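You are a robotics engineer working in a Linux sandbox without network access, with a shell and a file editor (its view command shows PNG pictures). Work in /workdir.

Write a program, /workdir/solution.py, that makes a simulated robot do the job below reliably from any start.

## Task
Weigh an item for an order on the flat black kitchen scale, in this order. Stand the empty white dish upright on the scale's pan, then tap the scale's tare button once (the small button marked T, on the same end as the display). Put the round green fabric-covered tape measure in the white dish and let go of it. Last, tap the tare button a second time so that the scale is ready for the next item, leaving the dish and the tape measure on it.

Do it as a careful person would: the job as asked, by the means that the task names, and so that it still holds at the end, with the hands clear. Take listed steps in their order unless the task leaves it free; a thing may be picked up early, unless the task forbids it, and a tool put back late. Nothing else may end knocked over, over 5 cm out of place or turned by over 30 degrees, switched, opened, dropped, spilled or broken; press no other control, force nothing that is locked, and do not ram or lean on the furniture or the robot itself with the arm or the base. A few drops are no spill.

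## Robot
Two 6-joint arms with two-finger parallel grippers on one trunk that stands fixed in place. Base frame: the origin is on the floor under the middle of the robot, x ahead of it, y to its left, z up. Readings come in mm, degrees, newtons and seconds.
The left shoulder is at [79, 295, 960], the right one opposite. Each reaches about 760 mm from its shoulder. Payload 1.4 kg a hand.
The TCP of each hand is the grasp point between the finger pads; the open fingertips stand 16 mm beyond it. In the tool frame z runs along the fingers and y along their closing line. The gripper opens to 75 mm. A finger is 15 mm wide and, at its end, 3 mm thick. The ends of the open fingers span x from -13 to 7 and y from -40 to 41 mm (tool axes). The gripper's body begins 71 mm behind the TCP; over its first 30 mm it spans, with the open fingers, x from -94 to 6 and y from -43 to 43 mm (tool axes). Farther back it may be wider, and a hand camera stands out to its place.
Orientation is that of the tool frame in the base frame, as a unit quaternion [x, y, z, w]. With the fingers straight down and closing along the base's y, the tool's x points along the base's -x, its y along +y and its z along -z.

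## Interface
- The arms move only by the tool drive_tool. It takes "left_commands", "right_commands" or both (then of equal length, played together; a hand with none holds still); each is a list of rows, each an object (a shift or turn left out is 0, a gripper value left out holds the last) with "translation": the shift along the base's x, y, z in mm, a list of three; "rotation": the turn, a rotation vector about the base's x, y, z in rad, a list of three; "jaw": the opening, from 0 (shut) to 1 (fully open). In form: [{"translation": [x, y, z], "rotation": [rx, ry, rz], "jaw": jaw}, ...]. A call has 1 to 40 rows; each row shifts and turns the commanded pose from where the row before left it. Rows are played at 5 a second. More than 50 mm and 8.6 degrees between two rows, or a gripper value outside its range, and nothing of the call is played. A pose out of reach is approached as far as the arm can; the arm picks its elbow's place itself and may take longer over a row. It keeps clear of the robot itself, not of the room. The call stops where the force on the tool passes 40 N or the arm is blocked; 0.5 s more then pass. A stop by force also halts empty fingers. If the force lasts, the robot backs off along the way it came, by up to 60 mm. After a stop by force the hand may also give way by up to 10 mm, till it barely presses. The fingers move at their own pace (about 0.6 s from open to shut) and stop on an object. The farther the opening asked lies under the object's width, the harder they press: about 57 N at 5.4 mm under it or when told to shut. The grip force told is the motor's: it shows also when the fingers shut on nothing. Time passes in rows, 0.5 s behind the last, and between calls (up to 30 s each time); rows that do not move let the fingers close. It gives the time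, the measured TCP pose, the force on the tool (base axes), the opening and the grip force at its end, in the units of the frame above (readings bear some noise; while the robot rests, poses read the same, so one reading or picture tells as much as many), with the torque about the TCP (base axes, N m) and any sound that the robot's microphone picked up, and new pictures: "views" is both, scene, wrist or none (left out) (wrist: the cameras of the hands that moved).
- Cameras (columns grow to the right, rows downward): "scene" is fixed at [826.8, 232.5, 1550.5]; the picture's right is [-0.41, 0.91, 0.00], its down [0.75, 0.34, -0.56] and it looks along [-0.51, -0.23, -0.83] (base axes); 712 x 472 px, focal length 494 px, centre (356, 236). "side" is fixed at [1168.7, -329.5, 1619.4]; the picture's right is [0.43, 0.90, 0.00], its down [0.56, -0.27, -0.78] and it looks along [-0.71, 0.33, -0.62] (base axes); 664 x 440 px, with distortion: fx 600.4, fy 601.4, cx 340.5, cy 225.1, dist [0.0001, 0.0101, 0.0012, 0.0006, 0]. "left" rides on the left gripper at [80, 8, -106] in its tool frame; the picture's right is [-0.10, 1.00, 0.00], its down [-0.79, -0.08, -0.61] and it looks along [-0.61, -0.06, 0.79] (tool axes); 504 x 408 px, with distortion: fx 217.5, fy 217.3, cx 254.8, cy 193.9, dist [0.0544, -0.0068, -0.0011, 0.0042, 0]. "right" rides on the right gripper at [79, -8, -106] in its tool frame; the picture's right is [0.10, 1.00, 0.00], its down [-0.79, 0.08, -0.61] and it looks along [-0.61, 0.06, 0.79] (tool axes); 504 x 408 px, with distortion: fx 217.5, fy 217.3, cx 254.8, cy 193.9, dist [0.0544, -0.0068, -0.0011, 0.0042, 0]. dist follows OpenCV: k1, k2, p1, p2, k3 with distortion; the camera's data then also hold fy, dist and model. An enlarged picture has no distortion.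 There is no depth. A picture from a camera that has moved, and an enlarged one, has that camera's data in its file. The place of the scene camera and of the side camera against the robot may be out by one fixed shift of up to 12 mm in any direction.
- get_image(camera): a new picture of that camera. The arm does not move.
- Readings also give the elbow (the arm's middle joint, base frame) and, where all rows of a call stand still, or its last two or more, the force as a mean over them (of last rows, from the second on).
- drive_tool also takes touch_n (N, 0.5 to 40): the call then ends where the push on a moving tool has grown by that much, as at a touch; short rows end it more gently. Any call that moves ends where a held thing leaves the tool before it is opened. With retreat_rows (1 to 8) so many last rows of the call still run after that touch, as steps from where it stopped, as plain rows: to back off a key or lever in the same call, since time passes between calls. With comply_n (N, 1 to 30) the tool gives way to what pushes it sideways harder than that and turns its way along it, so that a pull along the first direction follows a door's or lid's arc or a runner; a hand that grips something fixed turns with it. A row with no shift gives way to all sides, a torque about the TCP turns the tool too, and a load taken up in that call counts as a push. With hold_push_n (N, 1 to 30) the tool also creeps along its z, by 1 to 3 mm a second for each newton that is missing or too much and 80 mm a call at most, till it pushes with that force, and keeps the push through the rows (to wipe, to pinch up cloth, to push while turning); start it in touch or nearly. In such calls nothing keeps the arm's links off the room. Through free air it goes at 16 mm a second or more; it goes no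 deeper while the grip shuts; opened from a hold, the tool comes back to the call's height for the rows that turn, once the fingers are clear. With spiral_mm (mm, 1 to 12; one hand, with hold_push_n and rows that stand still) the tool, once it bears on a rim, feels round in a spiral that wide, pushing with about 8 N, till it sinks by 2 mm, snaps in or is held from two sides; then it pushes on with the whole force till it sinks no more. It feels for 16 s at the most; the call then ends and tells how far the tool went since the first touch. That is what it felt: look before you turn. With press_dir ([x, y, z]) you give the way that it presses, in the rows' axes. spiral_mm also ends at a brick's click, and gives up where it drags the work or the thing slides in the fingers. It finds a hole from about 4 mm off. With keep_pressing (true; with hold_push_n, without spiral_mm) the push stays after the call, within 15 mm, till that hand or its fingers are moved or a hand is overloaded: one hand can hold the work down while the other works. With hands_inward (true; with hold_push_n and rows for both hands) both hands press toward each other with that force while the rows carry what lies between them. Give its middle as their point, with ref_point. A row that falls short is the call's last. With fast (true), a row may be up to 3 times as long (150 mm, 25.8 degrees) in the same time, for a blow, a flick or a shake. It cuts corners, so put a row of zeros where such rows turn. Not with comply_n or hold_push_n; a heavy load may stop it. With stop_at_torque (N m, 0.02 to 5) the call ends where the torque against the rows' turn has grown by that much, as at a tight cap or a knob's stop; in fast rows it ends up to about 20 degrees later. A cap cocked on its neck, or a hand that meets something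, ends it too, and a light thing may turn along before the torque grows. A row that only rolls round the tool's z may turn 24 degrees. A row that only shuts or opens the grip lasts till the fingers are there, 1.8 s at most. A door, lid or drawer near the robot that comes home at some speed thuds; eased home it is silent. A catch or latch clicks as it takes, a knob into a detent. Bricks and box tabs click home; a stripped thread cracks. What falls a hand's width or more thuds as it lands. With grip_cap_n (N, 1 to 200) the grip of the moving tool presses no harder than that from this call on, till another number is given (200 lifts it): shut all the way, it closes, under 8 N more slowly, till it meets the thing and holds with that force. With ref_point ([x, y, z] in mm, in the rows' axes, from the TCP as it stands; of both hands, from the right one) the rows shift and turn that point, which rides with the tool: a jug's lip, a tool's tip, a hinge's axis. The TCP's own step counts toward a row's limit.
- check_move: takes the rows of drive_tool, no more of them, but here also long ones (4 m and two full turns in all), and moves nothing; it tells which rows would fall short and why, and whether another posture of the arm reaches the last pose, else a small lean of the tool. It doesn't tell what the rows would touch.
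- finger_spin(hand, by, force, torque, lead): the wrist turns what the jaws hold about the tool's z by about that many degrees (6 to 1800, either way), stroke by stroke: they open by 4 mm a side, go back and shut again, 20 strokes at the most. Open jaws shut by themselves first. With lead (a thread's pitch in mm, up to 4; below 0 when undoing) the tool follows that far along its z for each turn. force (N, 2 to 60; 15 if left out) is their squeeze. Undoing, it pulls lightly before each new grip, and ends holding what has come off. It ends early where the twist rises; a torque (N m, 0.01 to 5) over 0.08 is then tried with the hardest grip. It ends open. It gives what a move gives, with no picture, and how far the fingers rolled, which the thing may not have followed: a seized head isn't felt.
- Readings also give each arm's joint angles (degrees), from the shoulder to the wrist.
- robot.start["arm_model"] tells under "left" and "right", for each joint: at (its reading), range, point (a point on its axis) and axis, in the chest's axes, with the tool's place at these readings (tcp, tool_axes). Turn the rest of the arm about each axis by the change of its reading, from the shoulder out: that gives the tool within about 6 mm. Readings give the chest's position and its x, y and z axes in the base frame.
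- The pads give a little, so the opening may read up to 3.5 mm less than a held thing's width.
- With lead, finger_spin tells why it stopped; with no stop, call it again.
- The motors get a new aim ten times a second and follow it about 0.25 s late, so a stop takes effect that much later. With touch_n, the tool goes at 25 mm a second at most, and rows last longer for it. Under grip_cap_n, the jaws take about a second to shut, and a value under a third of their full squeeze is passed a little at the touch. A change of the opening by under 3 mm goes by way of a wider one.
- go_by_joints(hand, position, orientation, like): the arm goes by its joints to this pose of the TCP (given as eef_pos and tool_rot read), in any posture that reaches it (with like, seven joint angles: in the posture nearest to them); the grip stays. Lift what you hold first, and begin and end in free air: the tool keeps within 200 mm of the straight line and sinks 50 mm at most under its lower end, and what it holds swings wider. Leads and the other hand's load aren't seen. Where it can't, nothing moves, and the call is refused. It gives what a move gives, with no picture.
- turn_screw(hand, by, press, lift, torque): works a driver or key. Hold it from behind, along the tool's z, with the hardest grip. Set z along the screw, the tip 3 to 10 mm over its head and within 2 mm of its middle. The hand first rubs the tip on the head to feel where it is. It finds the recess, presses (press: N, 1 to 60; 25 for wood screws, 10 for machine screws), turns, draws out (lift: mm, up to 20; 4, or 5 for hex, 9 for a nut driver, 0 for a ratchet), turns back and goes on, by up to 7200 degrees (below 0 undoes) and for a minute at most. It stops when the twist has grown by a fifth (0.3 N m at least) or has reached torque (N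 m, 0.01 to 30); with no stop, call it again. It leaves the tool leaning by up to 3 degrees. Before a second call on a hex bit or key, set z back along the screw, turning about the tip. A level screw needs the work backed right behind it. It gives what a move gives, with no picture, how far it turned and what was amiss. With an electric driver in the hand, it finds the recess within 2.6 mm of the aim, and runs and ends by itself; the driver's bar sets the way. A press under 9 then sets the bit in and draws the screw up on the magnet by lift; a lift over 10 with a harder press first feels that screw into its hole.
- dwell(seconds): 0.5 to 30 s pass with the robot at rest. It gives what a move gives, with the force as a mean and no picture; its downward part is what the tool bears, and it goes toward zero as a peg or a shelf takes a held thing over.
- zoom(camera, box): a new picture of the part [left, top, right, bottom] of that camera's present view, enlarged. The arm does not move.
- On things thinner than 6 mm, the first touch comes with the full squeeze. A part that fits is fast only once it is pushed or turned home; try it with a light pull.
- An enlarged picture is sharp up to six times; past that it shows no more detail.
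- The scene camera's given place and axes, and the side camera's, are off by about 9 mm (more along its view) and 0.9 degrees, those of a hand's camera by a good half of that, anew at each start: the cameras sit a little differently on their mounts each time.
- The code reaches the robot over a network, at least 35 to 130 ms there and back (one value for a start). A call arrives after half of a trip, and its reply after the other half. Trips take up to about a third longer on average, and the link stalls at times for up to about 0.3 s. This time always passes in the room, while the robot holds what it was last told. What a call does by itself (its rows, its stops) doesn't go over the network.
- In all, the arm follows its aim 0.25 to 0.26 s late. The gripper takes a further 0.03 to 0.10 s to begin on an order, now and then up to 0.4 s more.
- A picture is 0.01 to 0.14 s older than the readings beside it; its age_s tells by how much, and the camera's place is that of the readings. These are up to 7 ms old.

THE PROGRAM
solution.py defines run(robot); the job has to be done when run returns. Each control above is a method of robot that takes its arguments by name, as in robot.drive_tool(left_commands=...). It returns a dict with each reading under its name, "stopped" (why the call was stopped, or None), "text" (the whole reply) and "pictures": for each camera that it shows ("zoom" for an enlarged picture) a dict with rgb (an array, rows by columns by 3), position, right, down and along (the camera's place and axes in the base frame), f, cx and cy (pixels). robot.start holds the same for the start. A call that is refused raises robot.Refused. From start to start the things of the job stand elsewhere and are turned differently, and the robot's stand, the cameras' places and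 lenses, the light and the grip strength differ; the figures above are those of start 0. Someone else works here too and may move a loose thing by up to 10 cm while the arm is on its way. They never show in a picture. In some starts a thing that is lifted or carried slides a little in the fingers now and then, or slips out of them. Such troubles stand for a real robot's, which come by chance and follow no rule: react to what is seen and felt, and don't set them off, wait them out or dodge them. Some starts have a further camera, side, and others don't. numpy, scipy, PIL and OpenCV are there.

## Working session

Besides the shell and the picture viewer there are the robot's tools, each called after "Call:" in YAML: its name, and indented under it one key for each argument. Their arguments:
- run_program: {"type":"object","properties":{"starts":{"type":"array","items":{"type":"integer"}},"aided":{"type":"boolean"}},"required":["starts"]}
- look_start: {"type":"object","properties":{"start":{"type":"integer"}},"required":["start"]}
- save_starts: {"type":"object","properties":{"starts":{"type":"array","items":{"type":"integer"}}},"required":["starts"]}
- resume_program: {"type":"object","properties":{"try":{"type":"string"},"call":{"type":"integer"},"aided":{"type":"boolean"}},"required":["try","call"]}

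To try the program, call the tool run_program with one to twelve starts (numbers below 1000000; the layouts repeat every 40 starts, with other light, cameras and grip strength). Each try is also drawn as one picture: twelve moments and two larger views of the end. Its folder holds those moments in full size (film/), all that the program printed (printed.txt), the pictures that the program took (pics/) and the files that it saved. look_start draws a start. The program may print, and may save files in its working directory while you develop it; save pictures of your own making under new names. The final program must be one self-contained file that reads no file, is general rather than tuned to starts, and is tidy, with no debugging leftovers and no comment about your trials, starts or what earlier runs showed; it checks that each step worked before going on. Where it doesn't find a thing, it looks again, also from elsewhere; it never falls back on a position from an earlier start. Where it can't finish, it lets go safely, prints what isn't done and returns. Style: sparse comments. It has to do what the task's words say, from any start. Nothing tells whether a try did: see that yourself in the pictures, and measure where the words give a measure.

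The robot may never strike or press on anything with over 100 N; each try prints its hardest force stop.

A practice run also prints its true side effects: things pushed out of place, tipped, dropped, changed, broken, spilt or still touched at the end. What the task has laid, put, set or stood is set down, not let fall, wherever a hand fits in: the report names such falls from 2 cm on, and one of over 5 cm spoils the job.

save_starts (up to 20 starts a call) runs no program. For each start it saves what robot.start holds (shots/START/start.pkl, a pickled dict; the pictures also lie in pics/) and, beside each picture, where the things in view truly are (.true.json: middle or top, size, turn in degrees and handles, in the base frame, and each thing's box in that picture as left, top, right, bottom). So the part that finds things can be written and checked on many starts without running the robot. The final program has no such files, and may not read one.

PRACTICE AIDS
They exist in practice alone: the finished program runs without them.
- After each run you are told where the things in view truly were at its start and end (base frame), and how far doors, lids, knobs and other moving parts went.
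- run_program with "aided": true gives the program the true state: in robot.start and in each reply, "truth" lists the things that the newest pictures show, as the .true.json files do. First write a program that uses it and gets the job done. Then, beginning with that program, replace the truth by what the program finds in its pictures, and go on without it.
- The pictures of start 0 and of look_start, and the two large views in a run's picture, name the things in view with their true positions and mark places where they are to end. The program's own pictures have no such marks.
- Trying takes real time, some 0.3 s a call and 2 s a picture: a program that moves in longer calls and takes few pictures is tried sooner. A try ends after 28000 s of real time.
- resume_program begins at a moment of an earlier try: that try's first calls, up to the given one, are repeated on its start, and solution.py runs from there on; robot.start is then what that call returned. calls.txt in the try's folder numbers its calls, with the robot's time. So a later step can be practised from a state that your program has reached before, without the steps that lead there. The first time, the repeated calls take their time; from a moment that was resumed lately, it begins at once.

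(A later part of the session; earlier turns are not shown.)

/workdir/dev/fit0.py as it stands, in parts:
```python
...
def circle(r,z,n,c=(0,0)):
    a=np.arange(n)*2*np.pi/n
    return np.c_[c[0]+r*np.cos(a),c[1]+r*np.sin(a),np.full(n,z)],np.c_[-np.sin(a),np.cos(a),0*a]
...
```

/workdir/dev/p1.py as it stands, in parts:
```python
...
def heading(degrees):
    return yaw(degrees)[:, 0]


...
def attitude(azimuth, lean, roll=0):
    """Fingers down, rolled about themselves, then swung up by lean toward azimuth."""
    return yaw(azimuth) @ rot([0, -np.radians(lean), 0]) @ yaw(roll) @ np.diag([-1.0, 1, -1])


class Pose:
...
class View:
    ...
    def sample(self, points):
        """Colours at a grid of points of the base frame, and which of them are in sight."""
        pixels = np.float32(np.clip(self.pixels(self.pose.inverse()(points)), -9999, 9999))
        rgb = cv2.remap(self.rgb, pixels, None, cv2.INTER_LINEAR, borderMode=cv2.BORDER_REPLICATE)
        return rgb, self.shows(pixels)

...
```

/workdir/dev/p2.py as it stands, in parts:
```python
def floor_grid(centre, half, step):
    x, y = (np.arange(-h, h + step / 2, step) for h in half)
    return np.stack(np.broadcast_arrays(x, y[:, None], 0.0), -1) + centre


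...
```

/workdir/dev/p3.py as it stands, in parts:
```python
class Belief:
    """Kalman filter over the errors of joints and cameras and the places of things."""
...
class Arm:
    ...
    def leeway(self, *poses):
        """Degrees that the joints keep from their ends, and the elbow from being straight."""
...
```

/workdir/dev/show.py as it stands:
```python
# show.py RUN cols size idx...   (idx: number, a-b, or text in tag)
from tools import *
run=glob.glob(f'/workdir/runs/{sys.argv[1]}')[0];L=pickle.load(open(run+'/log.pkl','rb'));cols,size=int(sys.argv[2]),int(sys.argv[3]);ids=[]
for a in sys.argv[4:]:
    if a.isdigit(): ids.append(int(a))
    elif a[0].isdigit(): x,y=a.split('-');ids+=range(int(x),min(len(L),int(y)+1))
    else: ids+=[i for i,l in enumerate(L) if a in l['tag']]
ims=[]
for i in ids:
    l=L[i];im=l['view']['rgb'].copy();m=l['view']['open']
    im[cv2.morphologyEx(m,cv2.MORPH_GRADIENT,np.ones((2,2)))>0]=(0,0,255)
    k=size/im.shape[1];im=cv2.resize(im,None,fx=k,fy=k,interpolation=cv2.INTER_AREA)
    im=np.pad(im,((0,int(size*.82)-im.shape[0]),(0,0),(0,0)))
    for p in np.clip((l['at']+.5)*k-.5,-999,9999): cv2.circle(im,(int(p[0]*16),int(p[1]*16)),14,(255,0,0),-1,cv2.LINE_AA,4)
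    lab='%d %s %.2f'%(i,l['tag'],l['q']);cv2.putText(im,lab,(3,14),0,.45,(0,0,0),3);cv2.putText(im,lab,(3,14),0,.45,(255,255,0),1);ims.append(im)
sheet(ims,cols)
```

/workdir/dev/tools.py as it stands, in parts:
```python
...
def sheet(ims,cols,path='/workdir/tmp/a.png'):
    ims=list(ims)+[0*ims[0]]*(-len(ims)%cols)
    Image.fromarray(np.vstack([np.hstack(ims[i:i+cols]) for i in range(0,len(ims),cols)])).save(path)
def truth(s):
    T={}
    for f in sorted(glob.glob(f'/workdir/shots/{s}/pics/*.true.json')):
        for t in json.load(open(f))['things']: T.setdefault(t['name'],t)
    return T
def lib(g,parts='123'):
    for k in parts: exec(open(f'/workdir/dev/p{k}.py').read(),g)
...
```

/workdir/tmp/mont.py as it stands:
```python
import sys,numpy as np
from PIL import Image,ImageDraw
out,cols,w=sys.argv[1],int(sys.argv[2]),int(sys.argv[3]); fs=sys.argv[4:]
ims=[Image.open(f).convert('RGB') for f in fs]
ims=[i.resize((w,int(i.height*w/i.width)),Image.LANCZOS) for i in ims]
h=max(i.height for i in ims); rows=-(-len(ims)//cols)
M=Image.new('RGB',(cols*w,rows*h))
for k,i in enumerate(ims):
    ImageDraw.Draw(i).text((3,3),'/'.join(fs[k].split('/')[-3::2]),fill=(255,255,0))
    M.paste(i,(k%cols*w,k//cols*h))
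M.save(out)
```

```bash
cd /workdir/runs; cut -c1-190 006_start0/printed.txt | grep -v "^ *$" | sed -n '14,175p' | grep -v "File\|\^\^" | sed 's/ lead .*//; s/ sd=.* chi/ chi/; s/ table [0-9.]*//' | cut -c1-150; echo ======; grep "#\|Trouble" 006_start1/printed.txt | cut -c1-90| head -12; echo =====; grep "#\|Trouble\|TRUE gl" 006_start7/printed.txt | cut -c1-90
```

```text
     -> True scale [469.3 -28.9 781.8] tilt 0 onscale [0.0 0.0 0.0] 
  #4 scene dish q=0.90 d=[-1.6 -0.7 0.7 -0.3 -0.2 0.1] chi=0 t=0.4
     -> True dish [349.4 175.7 764.1] tilt 0 onscale [-228.9 59.5 -18.0] 
c10 t=8.4 left rows=1 w=24.0 g=0 F=[3.7 -0.7 2.2]  
c11 t=12.6 left rows=18 w=24.0 g=0 F=[2.6 -2.0 1.8]  
     move left [264.5 190.0 866.1] err [0.8 -0.7 1.2]
  #5 left scale q=0.78 d=[6.4 3.1 1.2 -0.6 0.5 -2.7] chi=4 t=0.3
     -> True scale [471.8 -34.1 786.3] tilt 0 onscale [0.0 0.0 0.0] tip on scale [-301.9 25.6 71.8] in tool [-188.9 164.5 190.7]
  #6 left dish q=0.87 d=[-6.2 -4.0 -0.8 -0.4 0.3 -0.1] chi=16 t=0.3
     -> True dish [347.3 176.5 764.3] tilt 0 onscale [-234.6 60.5 -18.5] tip on scale [-301.2 24.6 75.8] in tool [-5.5 16.2 131.7]
c14 t=14.8 left rows=4 w=24.0 g=0 F=[-3.3 -0.3 4.1]  
     move left [291.2 186.7 816.2] err [-1.4 -0.3 -0.7]
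  #7 left dish q=0.75 d=[-1.4 -1.7 -0.3 0.2 -0.1 -0.0] chi=0 t=0.3
     -> True dish [347.2 177.3 763.8] tilt 0 onscale [-234.6 60.9 -18.5] tip on scale [-280.0 35.5 22.8] in tool [-0.3 24.0 74.1]
c16 t=16.3 left rows=2 w=24.0 g=0 F=[-2.2 1.3 3.7]  
     move left [296.0 186.8 807.0] err [-2.7 3.1 -2.4]
c17 t=17.0 left rows=1 w=24.0 g=0 F=[-1.0 2.6 -0.6]  
     move left [296.0 186.8 807.0] err [-1.6 -1.1 -1.5]
c18 t=17.8 left rows=1 w=24.0 g=0 F=[0.9 -0.9 -2.4]  
     move left [296.0 186.8 807.0] err [-0.2 -1.1 0.3]
  #8 left dish q=0.71 d=[-0.0 0.4 0.5 -0.0 0.1 0.1] chi=0 t=0.3
     -> True dish [346.8 177.1 763.6] tilt 0 onscale [-234.5 60.5 -18.5] tip on scale [-275.9 39.5 14.3] in tool [-1.2 23.0 63.8]
c20 t=19.4 left rows=3 w=24.0 g=0 F=[-3.7 0.8 2.3]  
     move left [306.5 185.0 787.7] err [-1.2 1.1 -0.5]
c21 t=20.1 left rows=1 w=24.0 g=0 F=[-2.3 -0.2 -2.1]  
     move left [306.5 185.0 787.7] err [2.0 -0.1 0.9]
c22 t=20.9 left rows=1 w=24.0 g=0 F=[0.8 -0.1 1.3]  
     move left [306.5 185.0 787.7] err [-1.0 0.8 -0.4]
  #9 left dish q=0.66 d=[-0.9 1.0 0.4 0.1 0.0 0.0] chi=0 t=0.3
     -> True dish [345.9 176.5 763.5] tilt 0 onscale [-234.7 59.4 -18.5] tip on scale [-268.7 46.7 -5.4] in tool [-3.8 23.7 41.3]
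c24 t=22.0 left rows=1 w=24.0 g=0 F=[-0.8 0.4 2.0]  
     move left [305.6 184.4 787.6] err [-0.1 0.3 0.2]
c25 t=23.0 left rows=1 w=4.0 g=57 F=[1.0 0.5 2.0]  
   TRUE glazed bead dish [348.0, 175.0, 781.0] 15 34.0 None
c26 t=24.4 left rows=4 w=4.0 g=58 F=[2.7 -0.5 -4.8]  
   TRUE glazed bead dish [345.0, 175.0, 815.0] 14 33.0 None
     move left [305.6 184.3 823.9] err [-2.5 0.5 -1.6]
  #10 left dish q=0.71 d=[9.6 4.6 -2.7 2.2 9.4 10.3] chi=15 t=0.3
     -> True dish [348.2 173.4 806.0] tilt 13 onscale [-230.9 58.8 24.0] tip on scale [-269.7 44.0 29.6] in tool [-4.8 32.2 37.0]
c28 t=28.5 left rows=16 w=4.0 g=57 F=[-5.8 3.2 0.3]  
   TRUE glazed bead dish [480.0, -15.0, 805.0] 2 4.0 None
   TRUE small flowered vase [598.0, 107.0, 789.0] 0 -105.0 None
   TRUE thick clear elastic cord spool [623.0, 167.0, 771.0] 0 -105.0 None
     move left [453.3 10.7 826.3] err [-2.1 2.4 -2.3]
  #11 left dish q=0.76 d=[-1.3 -0.6 -3.7 -0.5 1.4 0.1] chi=3 t=0.3
     -> True dish [481.0 -12.8 799.1] tilt 1 onscale [-5.5 20.6 17.1] tip on scale [-42.4 24.3 29.6] in tool [-2.1 31.2 34.5]
  #12 left scale q=0.80 d=[-3.9 1.0 -4.5 0.0 -0.4 -0.4] chi=2 t=0.4
     -> True scale [470.3 -31.1 780.5] tilt 0 onscale [0.0 0.0 0.0] tip on scale [-37.9 22.6 26.2] in tool [-20.3 25.2 48.2]
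c31 t=30.1 left rows=1 w=4.0 g=57 F=[-6.4 5.4 -1.4]  
   TRUE glazed bead dish [479.0, -11.0, 792.0] 2 4.0 None
     move left [453.0 7.1 811.5] err [-2.0 2.7 -3.9]
c32 t=30.9 left rows=1 w=4.0 g=57 F=[-0.8 1.7 -1.7]  
   TRUE glazed bead dish [480.0, -14.0, 794.0] 2 4.0 None
     move left [453.0 7.1 811.5] err [-1.2 0.2 -1.6]
c33 t=31.7 left rows=1 w=4.0 g=57 F=[6.9 -5.1 -1.9]  
     move left [453.0 7.1 811.5] err [0.3 0.9 -1.6]
  #13 left scale q=0.80 d=[0.8 1.2 -0.0 -0.0 0.1 0.2] chi=1 t=0.3
     -> True scale [470.3 -31.1 780.5] tilt 0 onscale [0.0 0.0 0.0] tip on scale [-38.0 23.1 16.4] in tool [-21.5 28.7 37.7]
c35 t=32.8 left rows=1 w=4.0 g=57 F=[-3.0 3.6 2.2]  
   TRUE glazed bead dish [480.0, -14.0, 791.0] 1 4.0 None
     move left [453.1 7.2 804.0] err [-1.4 0.7 0.6]
c36 t=33.6 left rows=1 w=4.0 g=57 F=[-4.1 4.2 1.2]  
   TRUE glazed bead dish [481.0, -16.0, 791.0] 1 4.0 None
     move left [453.1 7.2 804.0] err [0.7 0.4 0.5]
c37 t=35.4 left rows=1 w=18.0 g=0 F=[-0.3 -1.6 0.4]  
   TRUE glazed bead dish [481.0, -16.0, 790.0] 0 4.0 None
c38 t=37.8 left rows=9 w=18.0 g=0 F=[-2.3 2.8 -1.5]  
     move left [441.6 17.8 862.6] err [-0.2 0.2 -2.8]
  #14 left scale q=0.83 d=[0.1 -0.4 1.6 0.1 0.4 0.6] chi=3 t=0.4
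     -> True scale [469.1 -30.2 780.4] tilt 0 onscale [0.0 0.0 0.0] tip on scale [-53.0 21.3 68.7] in tool [-21.1 30.5 91.9]
  #15 left dish q=0.92 d=[-0.2 0.4 -1.3 0.5 0.3 0.4] chi=3 t=0.4
     -> True dish [483.4 -17.7 780.7] tilt 0 onscale [1.3 19.2 0.4] tip on scale [-53.0 21.4 68.2] in tool [-2.3 34.7 91.8]
c41 t=44.9 left rows=28 w=18.0 g=0 F=[5.2 -0.8 1.5]  
     move left [339.8 300.1 972.3] err [0.8 -2.3 0.4]
c42 t=46.1 right rows=1 w=0.0 g=43 F=[1.1 0.1 0.5]  
c43 t=48.0 right rows=7 w=0.0 g=44 F=[-7.0 -3.0 0.0]  
     move right [449.1 -129.4 876.9] err [-0.2 0.4 -2.2]
  #16 right scale q=0.92 d=[8.0 -2.9 -0.7 -0.9 2.3 -3.9] chi=4 t=0.4
     -> True scale [467.8 -30.4 779.7] tilt 0 onscale [0.0 0.0 0.0] tip on scale [57.4 -91.3 81.9] in tool [-37.0 89.3 104.6]
c45 t=49.9 right rows=4 w=0.0 g=43 F=[-0.3 -0.2 2.7]  
     move right [447.9 -129.4 821.3] err [0.6 -0.3 0.1]
  #17 right scale q=0.90 d=[1.4 0.1 -0.4 -0.1 -0.1 -0.2] chi=1 t=0.4
     -> True scale [467.7 -30.4 779.8] tilt 0 onscale [0.0 0.0 0.0] tip on scale [56.0 -88.2 27.8] in tool [-49.0 84.4 51.1]
c47 t=51.4 right rows=2 w=0.0 g=44 F=[0.5 -0.5 2.4]  
     move right [447.7 -129.5 806.3] err [-0.7 0.7 0.4]
  #18 right scale q=0.88 d=[-0.1 0.2 0.2 0.0 -0.1 0.0] chi=0 t=0.3
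     -> True scale [467.7 -30.3 779.7] tilt 0 onscale [0.0 0.0 0.0] tip on scale [53.2 -88.4 13.5] in tool [-53.6 81.6 36.0]
c49 t=54.3 right rows=10 w=0.0 g=44 F=[-2.2 -0.6 -1.6]  ['heard: click']
     move right [447.8 -129.4 821.3] err [-1.0 -1.1 -2.8]
  #19 right scale q=0.90 d=[-2.1 1.4 -0.0 -0.1 -0.2 0.2] chi=7 t=0.3
     -> True scale [467.7 -30.4 779.8] tilt 0 onscale [0.0 0.0 0.0] tip on scale [53.0 -90.0 24.6] in tool [-52.7 82.4 47.5]
c51 t=56.6 right rows=7 w=0.0 g=44 F=[5.8 0.8 2.0]  
     move right [340.0 -299.9 971.8] err [0.5 -3.1 -2.1]
  #20 scene tape q=0.74 d=[1.0 -0.4 0.2 -1.8 -1.0 0.7] chi=1 t=0.2
     -> True tape [613.2 165.7 785.8] tilt 2 onscale [-35.3 241.6 6.0] 
c54 t=58.2 left rows=1 w=75.0 g=0 F=[2.5 -0.4 0.7]  
c55 t=61.4 left rows=13 w=75.0 g=0 F=[-6.5 -1.8 0.1]  
   TRUE tape measure pull tab [637.0, 198.0, 790.0] None None 0.0
     move left [557.8 244.9 860.2] err [-1.5 1.6 -2.5]
  #21 left tape q=0.84 d=[5.0 -0.2 -0.2 1.1 0.6 -0.8] chi=1 t=0.3
     -> True tape [614.0 165.8 785.2] tilt 1 onscale [-34.9 242.0 5.4] tip on scale [-127.2 254.3 64.2] in tool [-3.2 5.4 122.1]
c57 t=63.1 left rows=4 w=75.0 g=0 F=[1.6 2.1 1.1]  
     move left [575.8 220.4 814.6] err [-1.4 -0.4 -0.8]
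  #22 left tape q=0.90 d=[-1.6 2.0 1.9 -0.8 -0.2 0.1] chi=1 t=0.2
     -> True tape [613.2 165.4 785.2] tilt 1 onscale [-35.3 241.2 5.3] tip on scale [-97.0 252.3 19.8] in tool [-20.0 -0.3 71.1]
c59 t=64.8 left rows=4 w=75.0 g=0 F=[-5.6 0.5 1.4]  
     move left [586.4 203.6 797.6] err [0.5 -0.4 0.9]
  #23 left tape q=0.74 d=[-1.2 -0.1 -1.2 -0.2 -0.0 -0.1] chi=1 t=0.3
     -> True tape [611.9 166.0 785.2] tilt 1 onscale [-36.6 240.7 5.3] tip on scale [-74.6 248.7 6.2] in tool [-16.2 -1.3 44.0]
c61 t=66.3 left rows=3 w=75.0 g=0 F=[-6.2 1.0 1.6]  
   TRUE fabric covered tape measure [614.0, 167.0, 790.0] 0 -106.0 None
   TRUE tape measure pull tab [638.0, 197.0, 790.0] None None -0.0
     move left [595.4 189.5 791.6] err [-1.2 0.4 0.9]
c62 t=67.1 left rows=1 w=75.0 g=0 F=[-7.3 0.8 1.6]  
   TRUE fabric covered tape measure [614.0, 167.0, 790.0] 0 -109.0 None
   TRUE tape measure pull tab [639.0, 196.0, 790.0] None None 0.0
     move left [595.4 189.5 791.6] err [-0.0 -0.3 -0.0]
  #24 left tape q=0.80 d=[-0.3 0.3 -1.3 -0.3 -0.1 0.1] chi=1 t=0.3
     -> True tape [610.6 167.0 785.2] tilt 1 onscale [-38.1 240.5 5.2] tip on scale [-59.0 244.2 -1.3] in tool [-11.5 -0.1 25.5]
c64 t=68.7 left rows=3 w=75.0 g=0 F=[-5.6 0.2 1.6]  
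   TRUE fabric covered tape measure [615.0, 168.0, 790.0] 0 -139.0 None
   TRUE tape measure pull tab [651.0, 180.0, 790.0] None None 0.0
     move left [606.7 172.4 789.6] err [-0.1 -0.2 0.1]
  #25 left tape q=0.72 d=[0.9 0.3 0.7 -0.3 -0.0 -0.1] chi=1 t=0.3
     -> True tape [611.3 167.1 785.0] tilt 1 onscale [-37.7 241.1 5.1] tip on scale [-39.2 240.4 -3.5] in tool [-1.2 1.0 8.3]
  #26 left tape q=0.75 d=[0.0 0.0 0.1 -0.1 -0.0 -0.1] chi=0 t=0.2
     -> True tape [611.3 167.2 785.0] tilt 1 onscale [-37.7 241.2 5.1] tip on scale [-39.3 240.5 -3.5] in tool [-1.2 1.0 8.4]
c69 t=71.0 left rows=1 w=58.8 g=57 F=[-6.4 0.9 2.0]  
   TRUE fabric covered tape measure [614.0, 167.0, 790.0] 1 -141.0 None
   TRUE tape measure pull tab [651.0, 178.0, 790.0] None None -0.0
Traceback (most recent call last):
AttributeError: 'numpy.ndarray' object has no attribute 'p'
state {'left joints': '[0.6 0.4 0.6 0.1 2.0 -2.4]', 'right joints': '[-1.3 0.3 -0.3 1.0 -0.8 3.2]', 'left': '[1.9 2.6 1.7 -0.1 0.0 0.1]', 'right': '[1
======
  #0 fingers q=0.74 d=[-3.3 2.9 -2.5 0.1 -0.1 0.2] sd=[4.1 4.1 4.0] chi=2 t=0.4
  #1 fingers q=0.85 d=[-3.4 3.2 -3.0 0.0 -0.1 0.1] sd=[4.1 4.1 4.0] chi=2 t=0.3
  #2 fingers q=0.97 d=[-2.0 2.0 -3.9 0.2 -0.1 -0.2] sd=[4.1 4.1 4.0] chi=2 t=0.4
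  #3 scene scale q=0.91 d=[0.3 1.2 3.1 1.0 0.9 0.9] sd=[20.4 20.3 17.6] chi=3 t=0.5
  #4 side scale q=0.95 d=[14.2 5.4 11.7 0.0 -0.1 -0.1] sd=[22.5 22.4 12.4] chi=2 t=0.4
  #5 scene dish q=0.83 d=[-3.0 -1.0 0.2 -0.2 -0.0 -0.1] sd=[17.2 12.9 10.5] chi=0 t=0.4
  #6 left scale q=0.65 d=[11.6 12.0 -2.8 -2.0 0.3 -1.3] sd=[19.7 20.3 13.6] chi=5 t=0.4
  #7 left dish q=0.76 d=[0.7 0.2 -0.7 0.1 -0.5 -0.2] sd=[2.4 2.6 2.1] chi=1 t=0.3
  #8 left dish q=0.77 d=[0.2 0.0 -0.0 -0.0 -0.1 -0.1] sd=[1.9 1.9 1.7] chi=0 t=0.3
  #9 left dish q=0.75 d=[0.7 -0.7 -0.4 0.0 -0.1 -0.1] sd=[2.2 2.1 1.8] chi=0 t=0.4
  #10 left dish q=0.76 d=[-0.2 -0.3 0.1 0.0 -0.2 -0.0] sd=[2.4 2.7 2.2] chi=0 t=0.4
  #11 left dish q=0.31 d=[-12.4 -9.6 -4.3 1.1 -1.9 -1.4] sd=[4.1 4.1 4.1] chi=16 t=0.4
=====
   TRUE glazed bead dish [339.0, 95.0, 772.0] 0 -11.0 None
  #0 fingers q=0.83 d=[2.5 -3.2 2.8 -0.3 -0.2 -0.3] sd=[4.1 4.1 4.0] chi=3 t=0.4
  #1 fingers q=0.93 d=[-1.9 1.2 -7.2 0.1 -0.2 -0.6] sd=[4.1 4.1 4.0] chi=5 t=0.3
  #2 scene scale q=0.95 d=[-0.4 1.6 -8.8 -0.2 1.2 0.9] sd=[20.3 20.3 17.6] chi=1 t=0.5
  #3 side scale q=0.98 d=[-11.1 24.8 14.6 -0.4 -0.5 -0.8] sd=[22.7 22.5 12.3] chi=5 t=0.4
  #4 scene dish q=0.89 d=[-1.7 -3.1 3.9 -0.7 -0.1 0.0] sd=[17.3 11.8 11.7] chi=1 t=0.4
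   TRUE glazed bead dish [341.0, 122.0, 773.0] 0 -10.0 None
   TRUE glazed bead dish [341.0, 133.0, 772.0] 0 -8.0 None
  #5 left scale q=0.65 d=[13.3 27.9 3.1 -1.1 -0.3 3.1] sd=[22.3 20.2 17.6] chi=3 t=0.3
   TRUE glazed bead dish [342.0, 167.0, 772.0] 0 -5.0 None
  #6 left dish q=0.09 d=[2.2 5.6 4.3 0.5 -0.1 -0.3] sd=[2.3 2.7 2.2] chi=8 t=0.3
  #7 left dish q=0.07 d=[27.2 19.0 31.0 0.1 -0.0 -0.1] sd=[10.8 10.7 8.7] chi=14 t=0.4
    raise Trouble(f"the {name} is not where it was")
<run_path>.Trouble: the dish is not where it was
```

```bash
cd /workdir/runs; grep -v "^ *$" 006_start1/printed.txt | grep -A14 "#9 left" | sed 's/ sd=.* chi/ chi/; s/ table [0-9.]*//' | cut -c1-170; grep "^c" 006_start1/printed.txt | awk '{printf "%s %s %s; ",$1,$2,$4}'; tail -4 006_start1/printed.txt | cut -c1-250; cd ../dev;  python3 show.py 006_start1 3 500 6-11
```

```text
  #9 left dish q=0.75 d=[0.7 -0.7 -0.4 0.0 -0.1 -0.1] chi=0 t=0.4
     -> True dish [270.9 85.9 758.3] tilt 0 onscale [-216.2 -4.6 -17.9] tip on scale [-293.8 -27.7 71.0] in tool [-18.5 22.5 127.9]
c25 t=33.7 left rows=13 w=24.2 g=0 F=[-0.6 -2.6 0.6]  ["left hand out of reach, approached as far as the arm can: row 12 (row 12: the arm would meet the robot's body; sho
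     move left [232.1 99.3 782.4] err [-35.0 20.7 70.3] lead [-7.7 19.5 4.4 -29.3 -4.4 -14.5] q [76, -5, 145, 25, 116, -26]
c26 t=36.9 left rows=13 w=24.2 g=0 F=[-1.6 0.5 2.5]  
     move left [232.1 99.3 782.4] err [-37.4 22.1 72.9] lead [-8.2 20.1 4.6 -30.7 -4.6 -15.5] q [77, -5, 144, 27, 116, -25]
c27 t=40.0 left rows=13 w=24.2 g=0 F=[-1.4 -0.1 1.5]  
     move left [232.1 99.3 782.4] err [-37.3 22.4 72.8] lead [-8.2 20.2 4.6 -30.7 -4.5 -15.3] q [77, -5, 144, 27, 116, -25]
c28 t=43.2 left rows=13 w=24.2 g=0 F=[-0.3 -0.2 1.8]  
     move left [232.1 99.3 782.4] err [-36.7 22.8 72.5] lead [-8.1 20.4 4.2 -30.2 -4.6 -15.1] q [77, -5, 145, 26, 116, -25]
c29 t=46.4 left rows=13 w=24.2 g=0 F=[-0.9 1.2 2.4]  
     move left [232.1 99.3 782.4] err [-38.5 21.8 73.9] lead [-8.6 20.1 4.9 -31.2 -4.8 -15.8] q [77, -5, 144, 27, 116, -24]
c30 t=49.5 left rows=13 w=24.2 g=0 F=[-2.5 -2.0 2.0]  
     move left [232.1 99.3 782.4] err [-39.6 22.6 73.8] lead [-8.8 20.3 4.8 -31.5 -4.7 -16.1] q [77, -5, 144, 27, 116, -24]
  #10 left dish q=0.76 d=[-0.2 -0.3 0.1 0.0 -0.2 -0.0] chi=0 t=0.4
c1 t=1.6 rows=5; c3 t=3.0 rows=2; c5 t=5.0 rows=5; c12 t=10.1 rows=1; c13 t=13.2 rows=13; c16 t=14.8 rows=4; c18 t=17.4 rows=9; c19 t=19.9 rows=10; c20 t=22.5 rows=10; c21 t=25.1 rows=10; c22 t=27.7 rows=10; c23 t=30.3 rows=10; c25 t=33.7 rows=13; c26 t=36.9 rows=13; c27 t=40.0 rows=13; c28 t=43.2 rows=13; c29 t=46.4 rows=13; c30 t=49.5 rows=13; c32 t=53.2 rows=13; c33 t=56.4 rows=13; c34 t=59.5 rows=13; c35 t=62.7 rows=13; c36 t=65.9 rows=13; c37 t=69.1 rows=13; c38 t=70.0 rows=1; c39 t=71.8 rows=6; c41 t=77.1 rows=21; c44 t=81.8 rows=17; c45 t=85.0 rows=13; c46 t=88.2 rows=13; c47 t=91.4 rows=13; c48 t=94.5 rows=13; c49 t=97.7 rows=13; c51 t=101.3 rows=13; c52 t=104.6 rows=13; c53 t=107.8 rows=13; c54 t=108.8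 rows=1; c55 t=111.5 rows=11; c58 t=117.8 rows=23; c59 t=119.0 rows=1; c60 t=120.8 rows=6; c62 t=122.6 rows=4; c64 t=124.1 rows=2; c65 t=124.8 rows=1; c67 t=127.8 rows=10; c69 t=130.0 rows=6; c72 t=131.7 rows=1; c73 t=132.7 rows=13; c75 t=133.8 rows=34; c77 t=135.0 rows=40; c78 t=140.3 rows=24; c79 t=141.7 rows=36; c80 t=142.5 rows=40; c81 t=147.9 rows=24; c82 t=149.3 rows=36; c83 t=150.1 rows=40; c84 t=155.5 rows=24; c85 t=156.9 rows=36; c87 t=158.0 rows=40; c88 t=163.4 rows=24; c89 t=165.0 rows=40; c90 t=165.7 rows=1; c91 t=166.5 rows=40; c92 t=171.9 rows=24; c93 t=173.5 rows=40; c94 t=174.3 rows=1; c95 t=175.1 rows=40; c96 t=181.2 rows=28; c97 t=182.8 rows=36; c99 t=184.0 rows=40; c100 t=190.3 rows=29; c101 t=191.9 rows=36; c102 t=192.8 rows=40; c103 t=199.1 rows=29; c104 t=200.7 rows=36; c105 t=201.5 rows=40; c106 t=208.0 rows=29; c107 t=209.5 rows=36; c109 t=210.7 rows=40; c110 t=217.9 rows=33; c111 t=225.7 rows=36; c112 t=233.7 rows=36; c113 t=241.4 rows=36; c114 t=249.3 rows=36; c115 t=257.1 rows=36; c119 t=258.8 rows=1; AttributeError: 'numpy.ndarray' object has no attribute 'p'

state {'left joints': '[0.5 -0.1 2.3 -1.4 0.7 -2.1]', 'right joints': '[-0.1 1.0 -0.5 2.6 0.6 -3.6]', 'left': '[-0.1 2.9 3.9 -0.1 0.2 -0.1]', 'right': '[-0.9 1.7 4.2 -0.2 0.1 0.0]'}
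                                                                                                                                                                                                                                                          
```

View /workdir/tmp/a.png

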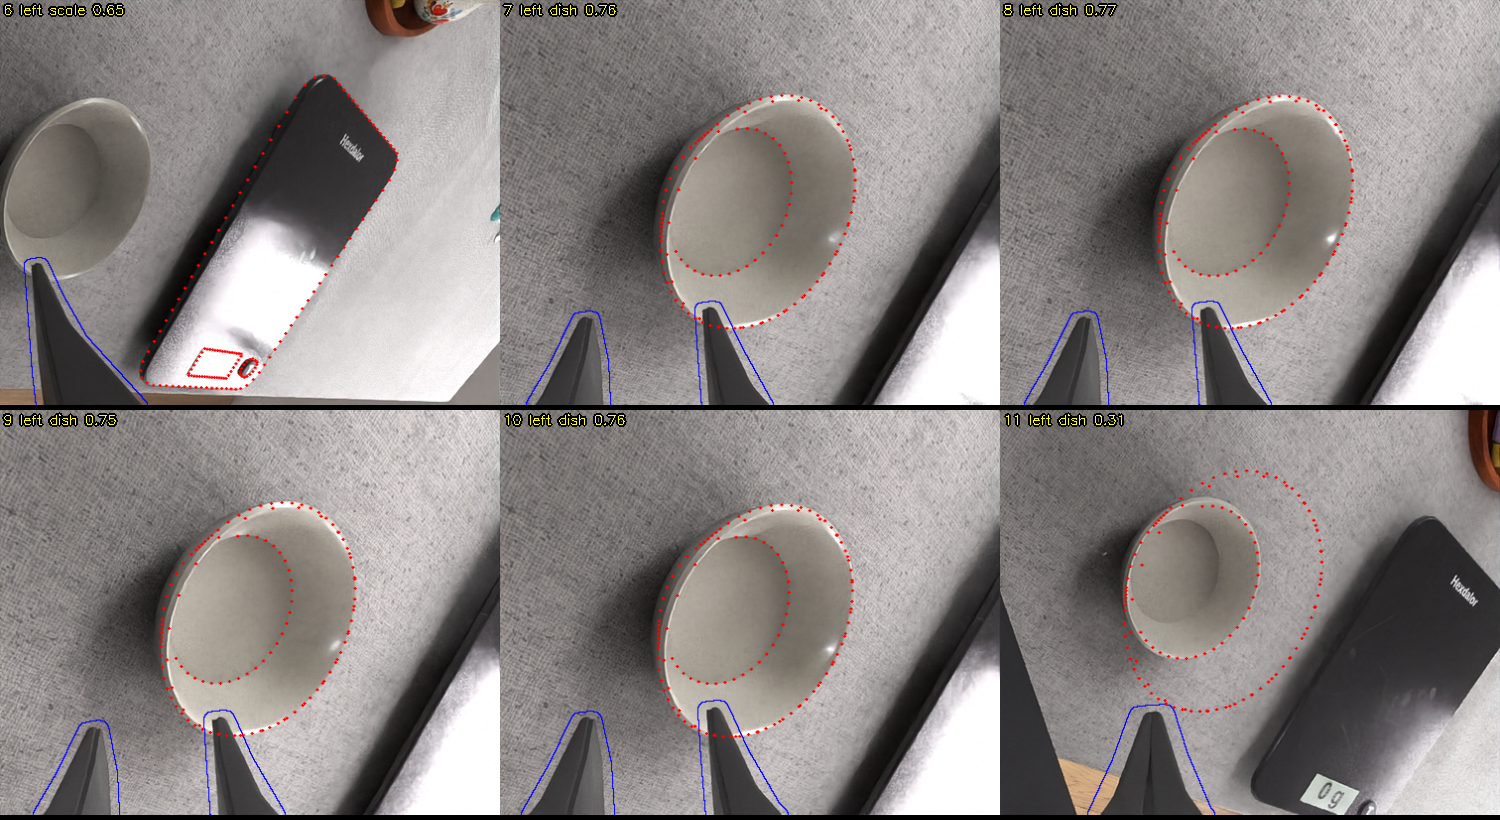

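```bash
cd /workdir/runs; grep "^c16 \|^c18 \|^c25 \|^c69 \|^c72 \|^c73 \|^c78 \|^c67 " 006_start1/printed.txt | cut -c1-520; grep -A1 "^c60 \|^c62 \|^c69 \|^c73 \|^c78 " 006_start1/printed.txt | grep move; grep -h -A3 "check" 003_start*/printed.txt 002*/printed.txt 004*/printed.txt | cut -c1-700 | head -12
```

```text
c16 t=14.8 left rows=4 w=24.2 g=0 F=[0.4 -0.1 0.0]  ["left hand out of reach, approached as far as the arm can: row 1 (row 1: the arm would meet the robot's body; short by 18.0 mm and 4.0 degrees)"]
c18 t=17.4 left rows=9 w=24.2 g=0 F=[-1.3 -0.9 2.4]  ["left hand out of reach, approached as far as the arm can: row 8 (row 8: the arm would meet the robot's body; short by 4.0 mm and 0.0 degrees)"]
c25 t=33.7 left rows=13 w=24.2 g=0 F=[-0.6 -2.6 0.6]  ["left hand out of reach, approached as far as the arm can: row 12 (row 12: the arm would meet the robot's body; short by 7.0 mm and 0.0 degrees)"]
c67 t=127.8 right rows=10 w=0.0 g=39 F=[0.3 0.0 -2.4]  ['heard: click']
c69 t=130.0 right rows=6 w=0.0 g=39 F=[5.7 0.8 2.6]  
c72 t=131.7 left rows=1 w=74.9 g=0 F=[0.6 -0.7 1.2]  
c73 t=132.7 left rows=13 w=74.9 g=0 F=[-3.1 -1.4 -2.0]  ['left hand out of reach, approached as far as the arm can: row 2 (row 2: joint 4 at its end (1 is at the shoulder); short by 20.0 mm and 2.0 degrees)']
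c78 t=140.3 left rows=24 w=74.9 g=0 F=[-0.1 1.4 1.7]  
     move right [406.5 -162.4 874.6] err [-0.4 0.3 -1.7] lead [0.2 0.6 -0.7 0.1 -0.1 -0.4] q [21, 25, 96, 47, 89, 0]
     move right [403.3 -163.7 819.1] err [0.2 1.3 -1.0] lead [0.0 0.4 0.6 -0.3 -0.3 0.1] q [21, 29, 103, 34, 89, 3]
     move right [340.0 -299.9 970.0] err [-1.3 -1.2 2.1] lead [-0.2 -0.3 0.4 -0.1 0.0 0.3] q [0, -3, 108, 56, 89, 3]
     move left [515.1 209.5 858.3] err [-222.0 112.2 213.2] lead [8.6 31.6 25.3 -84.3 -37.0 -39.3] q [-9, -3, 84, 87, 84, -1]
     move left [544.4 166.7 795.4] err [-143.4 91.4 164.7] lead [5.8 40.5 -4.5 -50.9 -20.8 -22.5] q [0, 1, 109, 41, 72, -13]
```

```bash
cd /workdir/dev; cat > t.py <<'E'
from tools import *
lib(globals())
seen=[]
for s in range(20):
    T=truth(s);t0=np.array(T['fabric covered tape measure']['centre'])
    for f in glob.glob(f'/workdir/shots/{s}/pics/*.true.json'):
        for t in json.load(open(f))['things']:
            if 'size' not in t or 'centre' not in t or t['name']=='glazed bead dish': continue
            c=np.array(t['centre'])-t0
            if not any(n==t['name'] and abs(c-d).max()<4 for n,d in seen):
                seen.append((t['name'],c))
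                if t.get('foot_top_z',[0,0])[1]>768 and 'needle' not in t['name']: print(t['name'],c[:2],t['size'],t['foot_top_z'][1])
ims=[]
for s in (0,1):
    S=pickle.load(open(f'/workdir/shots/{s}/start.pkl','rb'));t0=np.array(truth(s)['fabric covered tape measure']['centre'])
    v=View(S['pictures']['scene' if s==0 else 'side']);g=floor_grid([t0[0]-100,t0[1],765],(400,400),1)
    im=v.sample(g)[0].transpose(1,0,2)[::-1,::-1].copy()
    for az in (-30,-55,-75,-90):
        p=-160*heading(az);cv2.circle(im,(int(400-p[1]),int(300-p[0])),22,(255,0,0),1)
    ims.append(im)
sheet(ims,2)
class R: start=S
arm=Arm(R,'left',Belief())
for lean in (15,22,30):
    for z in (785,825,870):
        print(lean,z,[max(d for d in range(400,700,5) if arm.leeway(Pose([79+d*.8,295-d*.6,z],attitude(-37,lean)))>m) for m in (0,10)],end='; ')
print(np.degrees(arm.limits))
E
python3 t.py
```

```text
fabric covered tape measure [0. 0.] [60.0, 60.0, 24.0] 801.0
kitchen scale [-147. -195.] [170.0, 220.0, 18.0] 778.0
round nose pliers [-104.  149.] [129.0, 40.0, 12.0] 770.0
small glue tube [-55. -10.] [19.0, 13.0, 83.0] 779.0
glue tube cap [-57. -47.] [11.0, 11.0, 14.0] 775.0
small glue tube [-40.  -2.] [19.0, 13.0, 83.0] 778.0
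glue tube cap [-42. -40.] [11.0, 11.0, 14.0] 777.0
small flowered vase [-15. -60.] [36.0, 36.0, 52.0] 815.0
measuring jug [-459.  420.] [173.0, 120.0, 145.0] 905.0
15 785 [525, 515]; 15 825 [520, 510]; 15 870 [505, 495]; 22 785 [555, 545]; 22 825 [550, 540]; 22 870 [535, 530]; 30 785 [590, 580]; 30 825 [585, 575]; 30 870 [570, 565]; [[-148.  -88.    2.  -88.    2. -118.]
 [ 173.  118.  175.   88.  178.  118.]]
```

View /workdir/tmp/a.png

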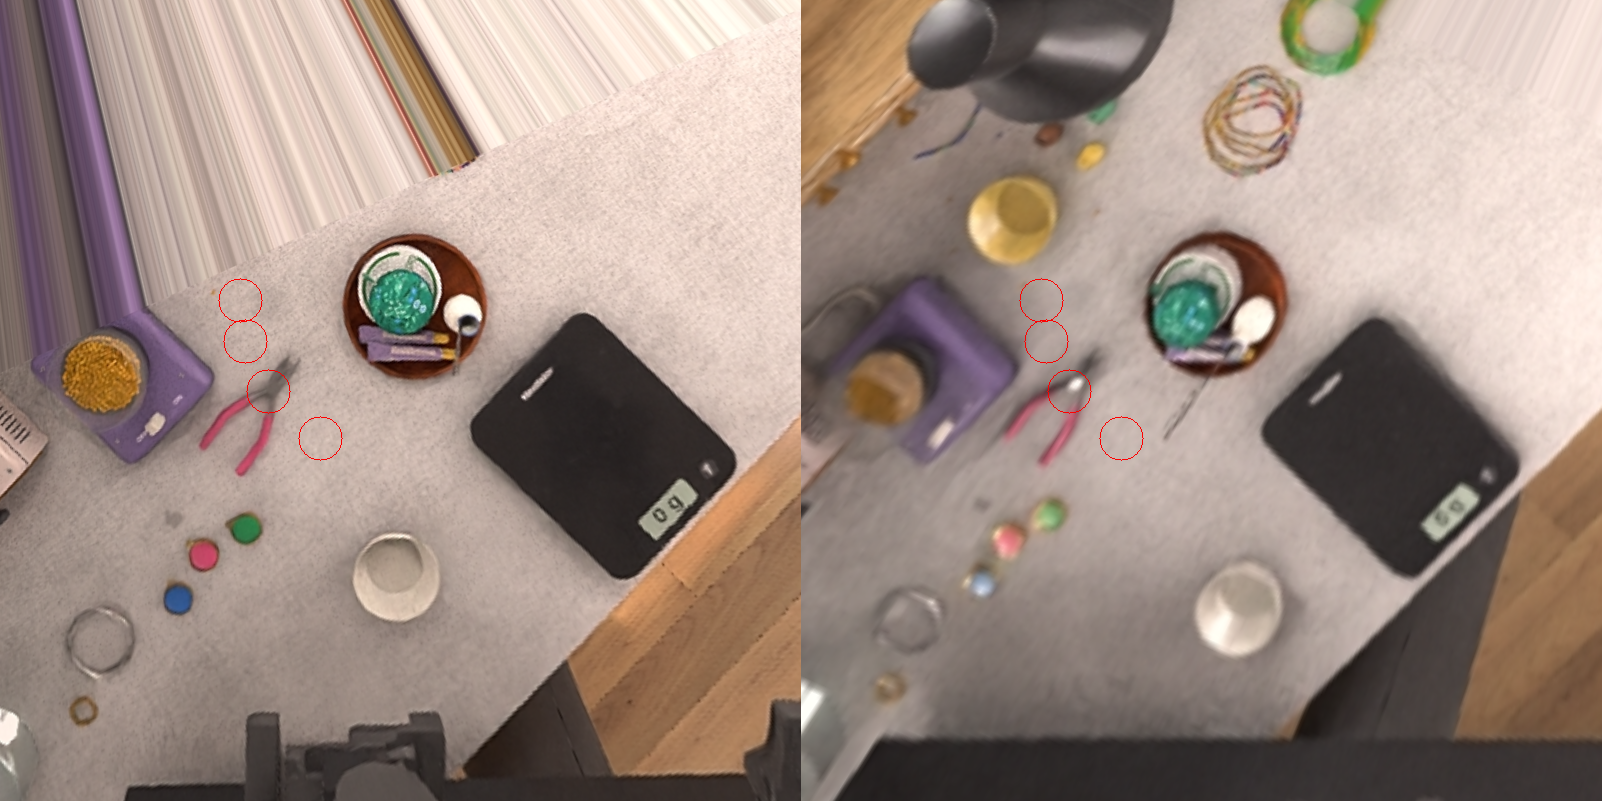

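```bash
cd /workdir; ls runs/006_start0/pics/*.png | tail -3; ls runs/006_start0/film | tail -5;  python3 tmp/mont.py tmp/a.png 2 800 $(ls runs/006_start0/pics/*.png | tail -3) $(ls runs/006_start0/film/* | tail -1)
```

```text
runs/006_start0/pics/076_zoom.png
runs/006_start0/pics/077_zoom.png
runs/006_start0/pics/078_zoom.png
07_50s.png
08_57s.png
09_57s.png
10_69s.png
11_71s.png
```

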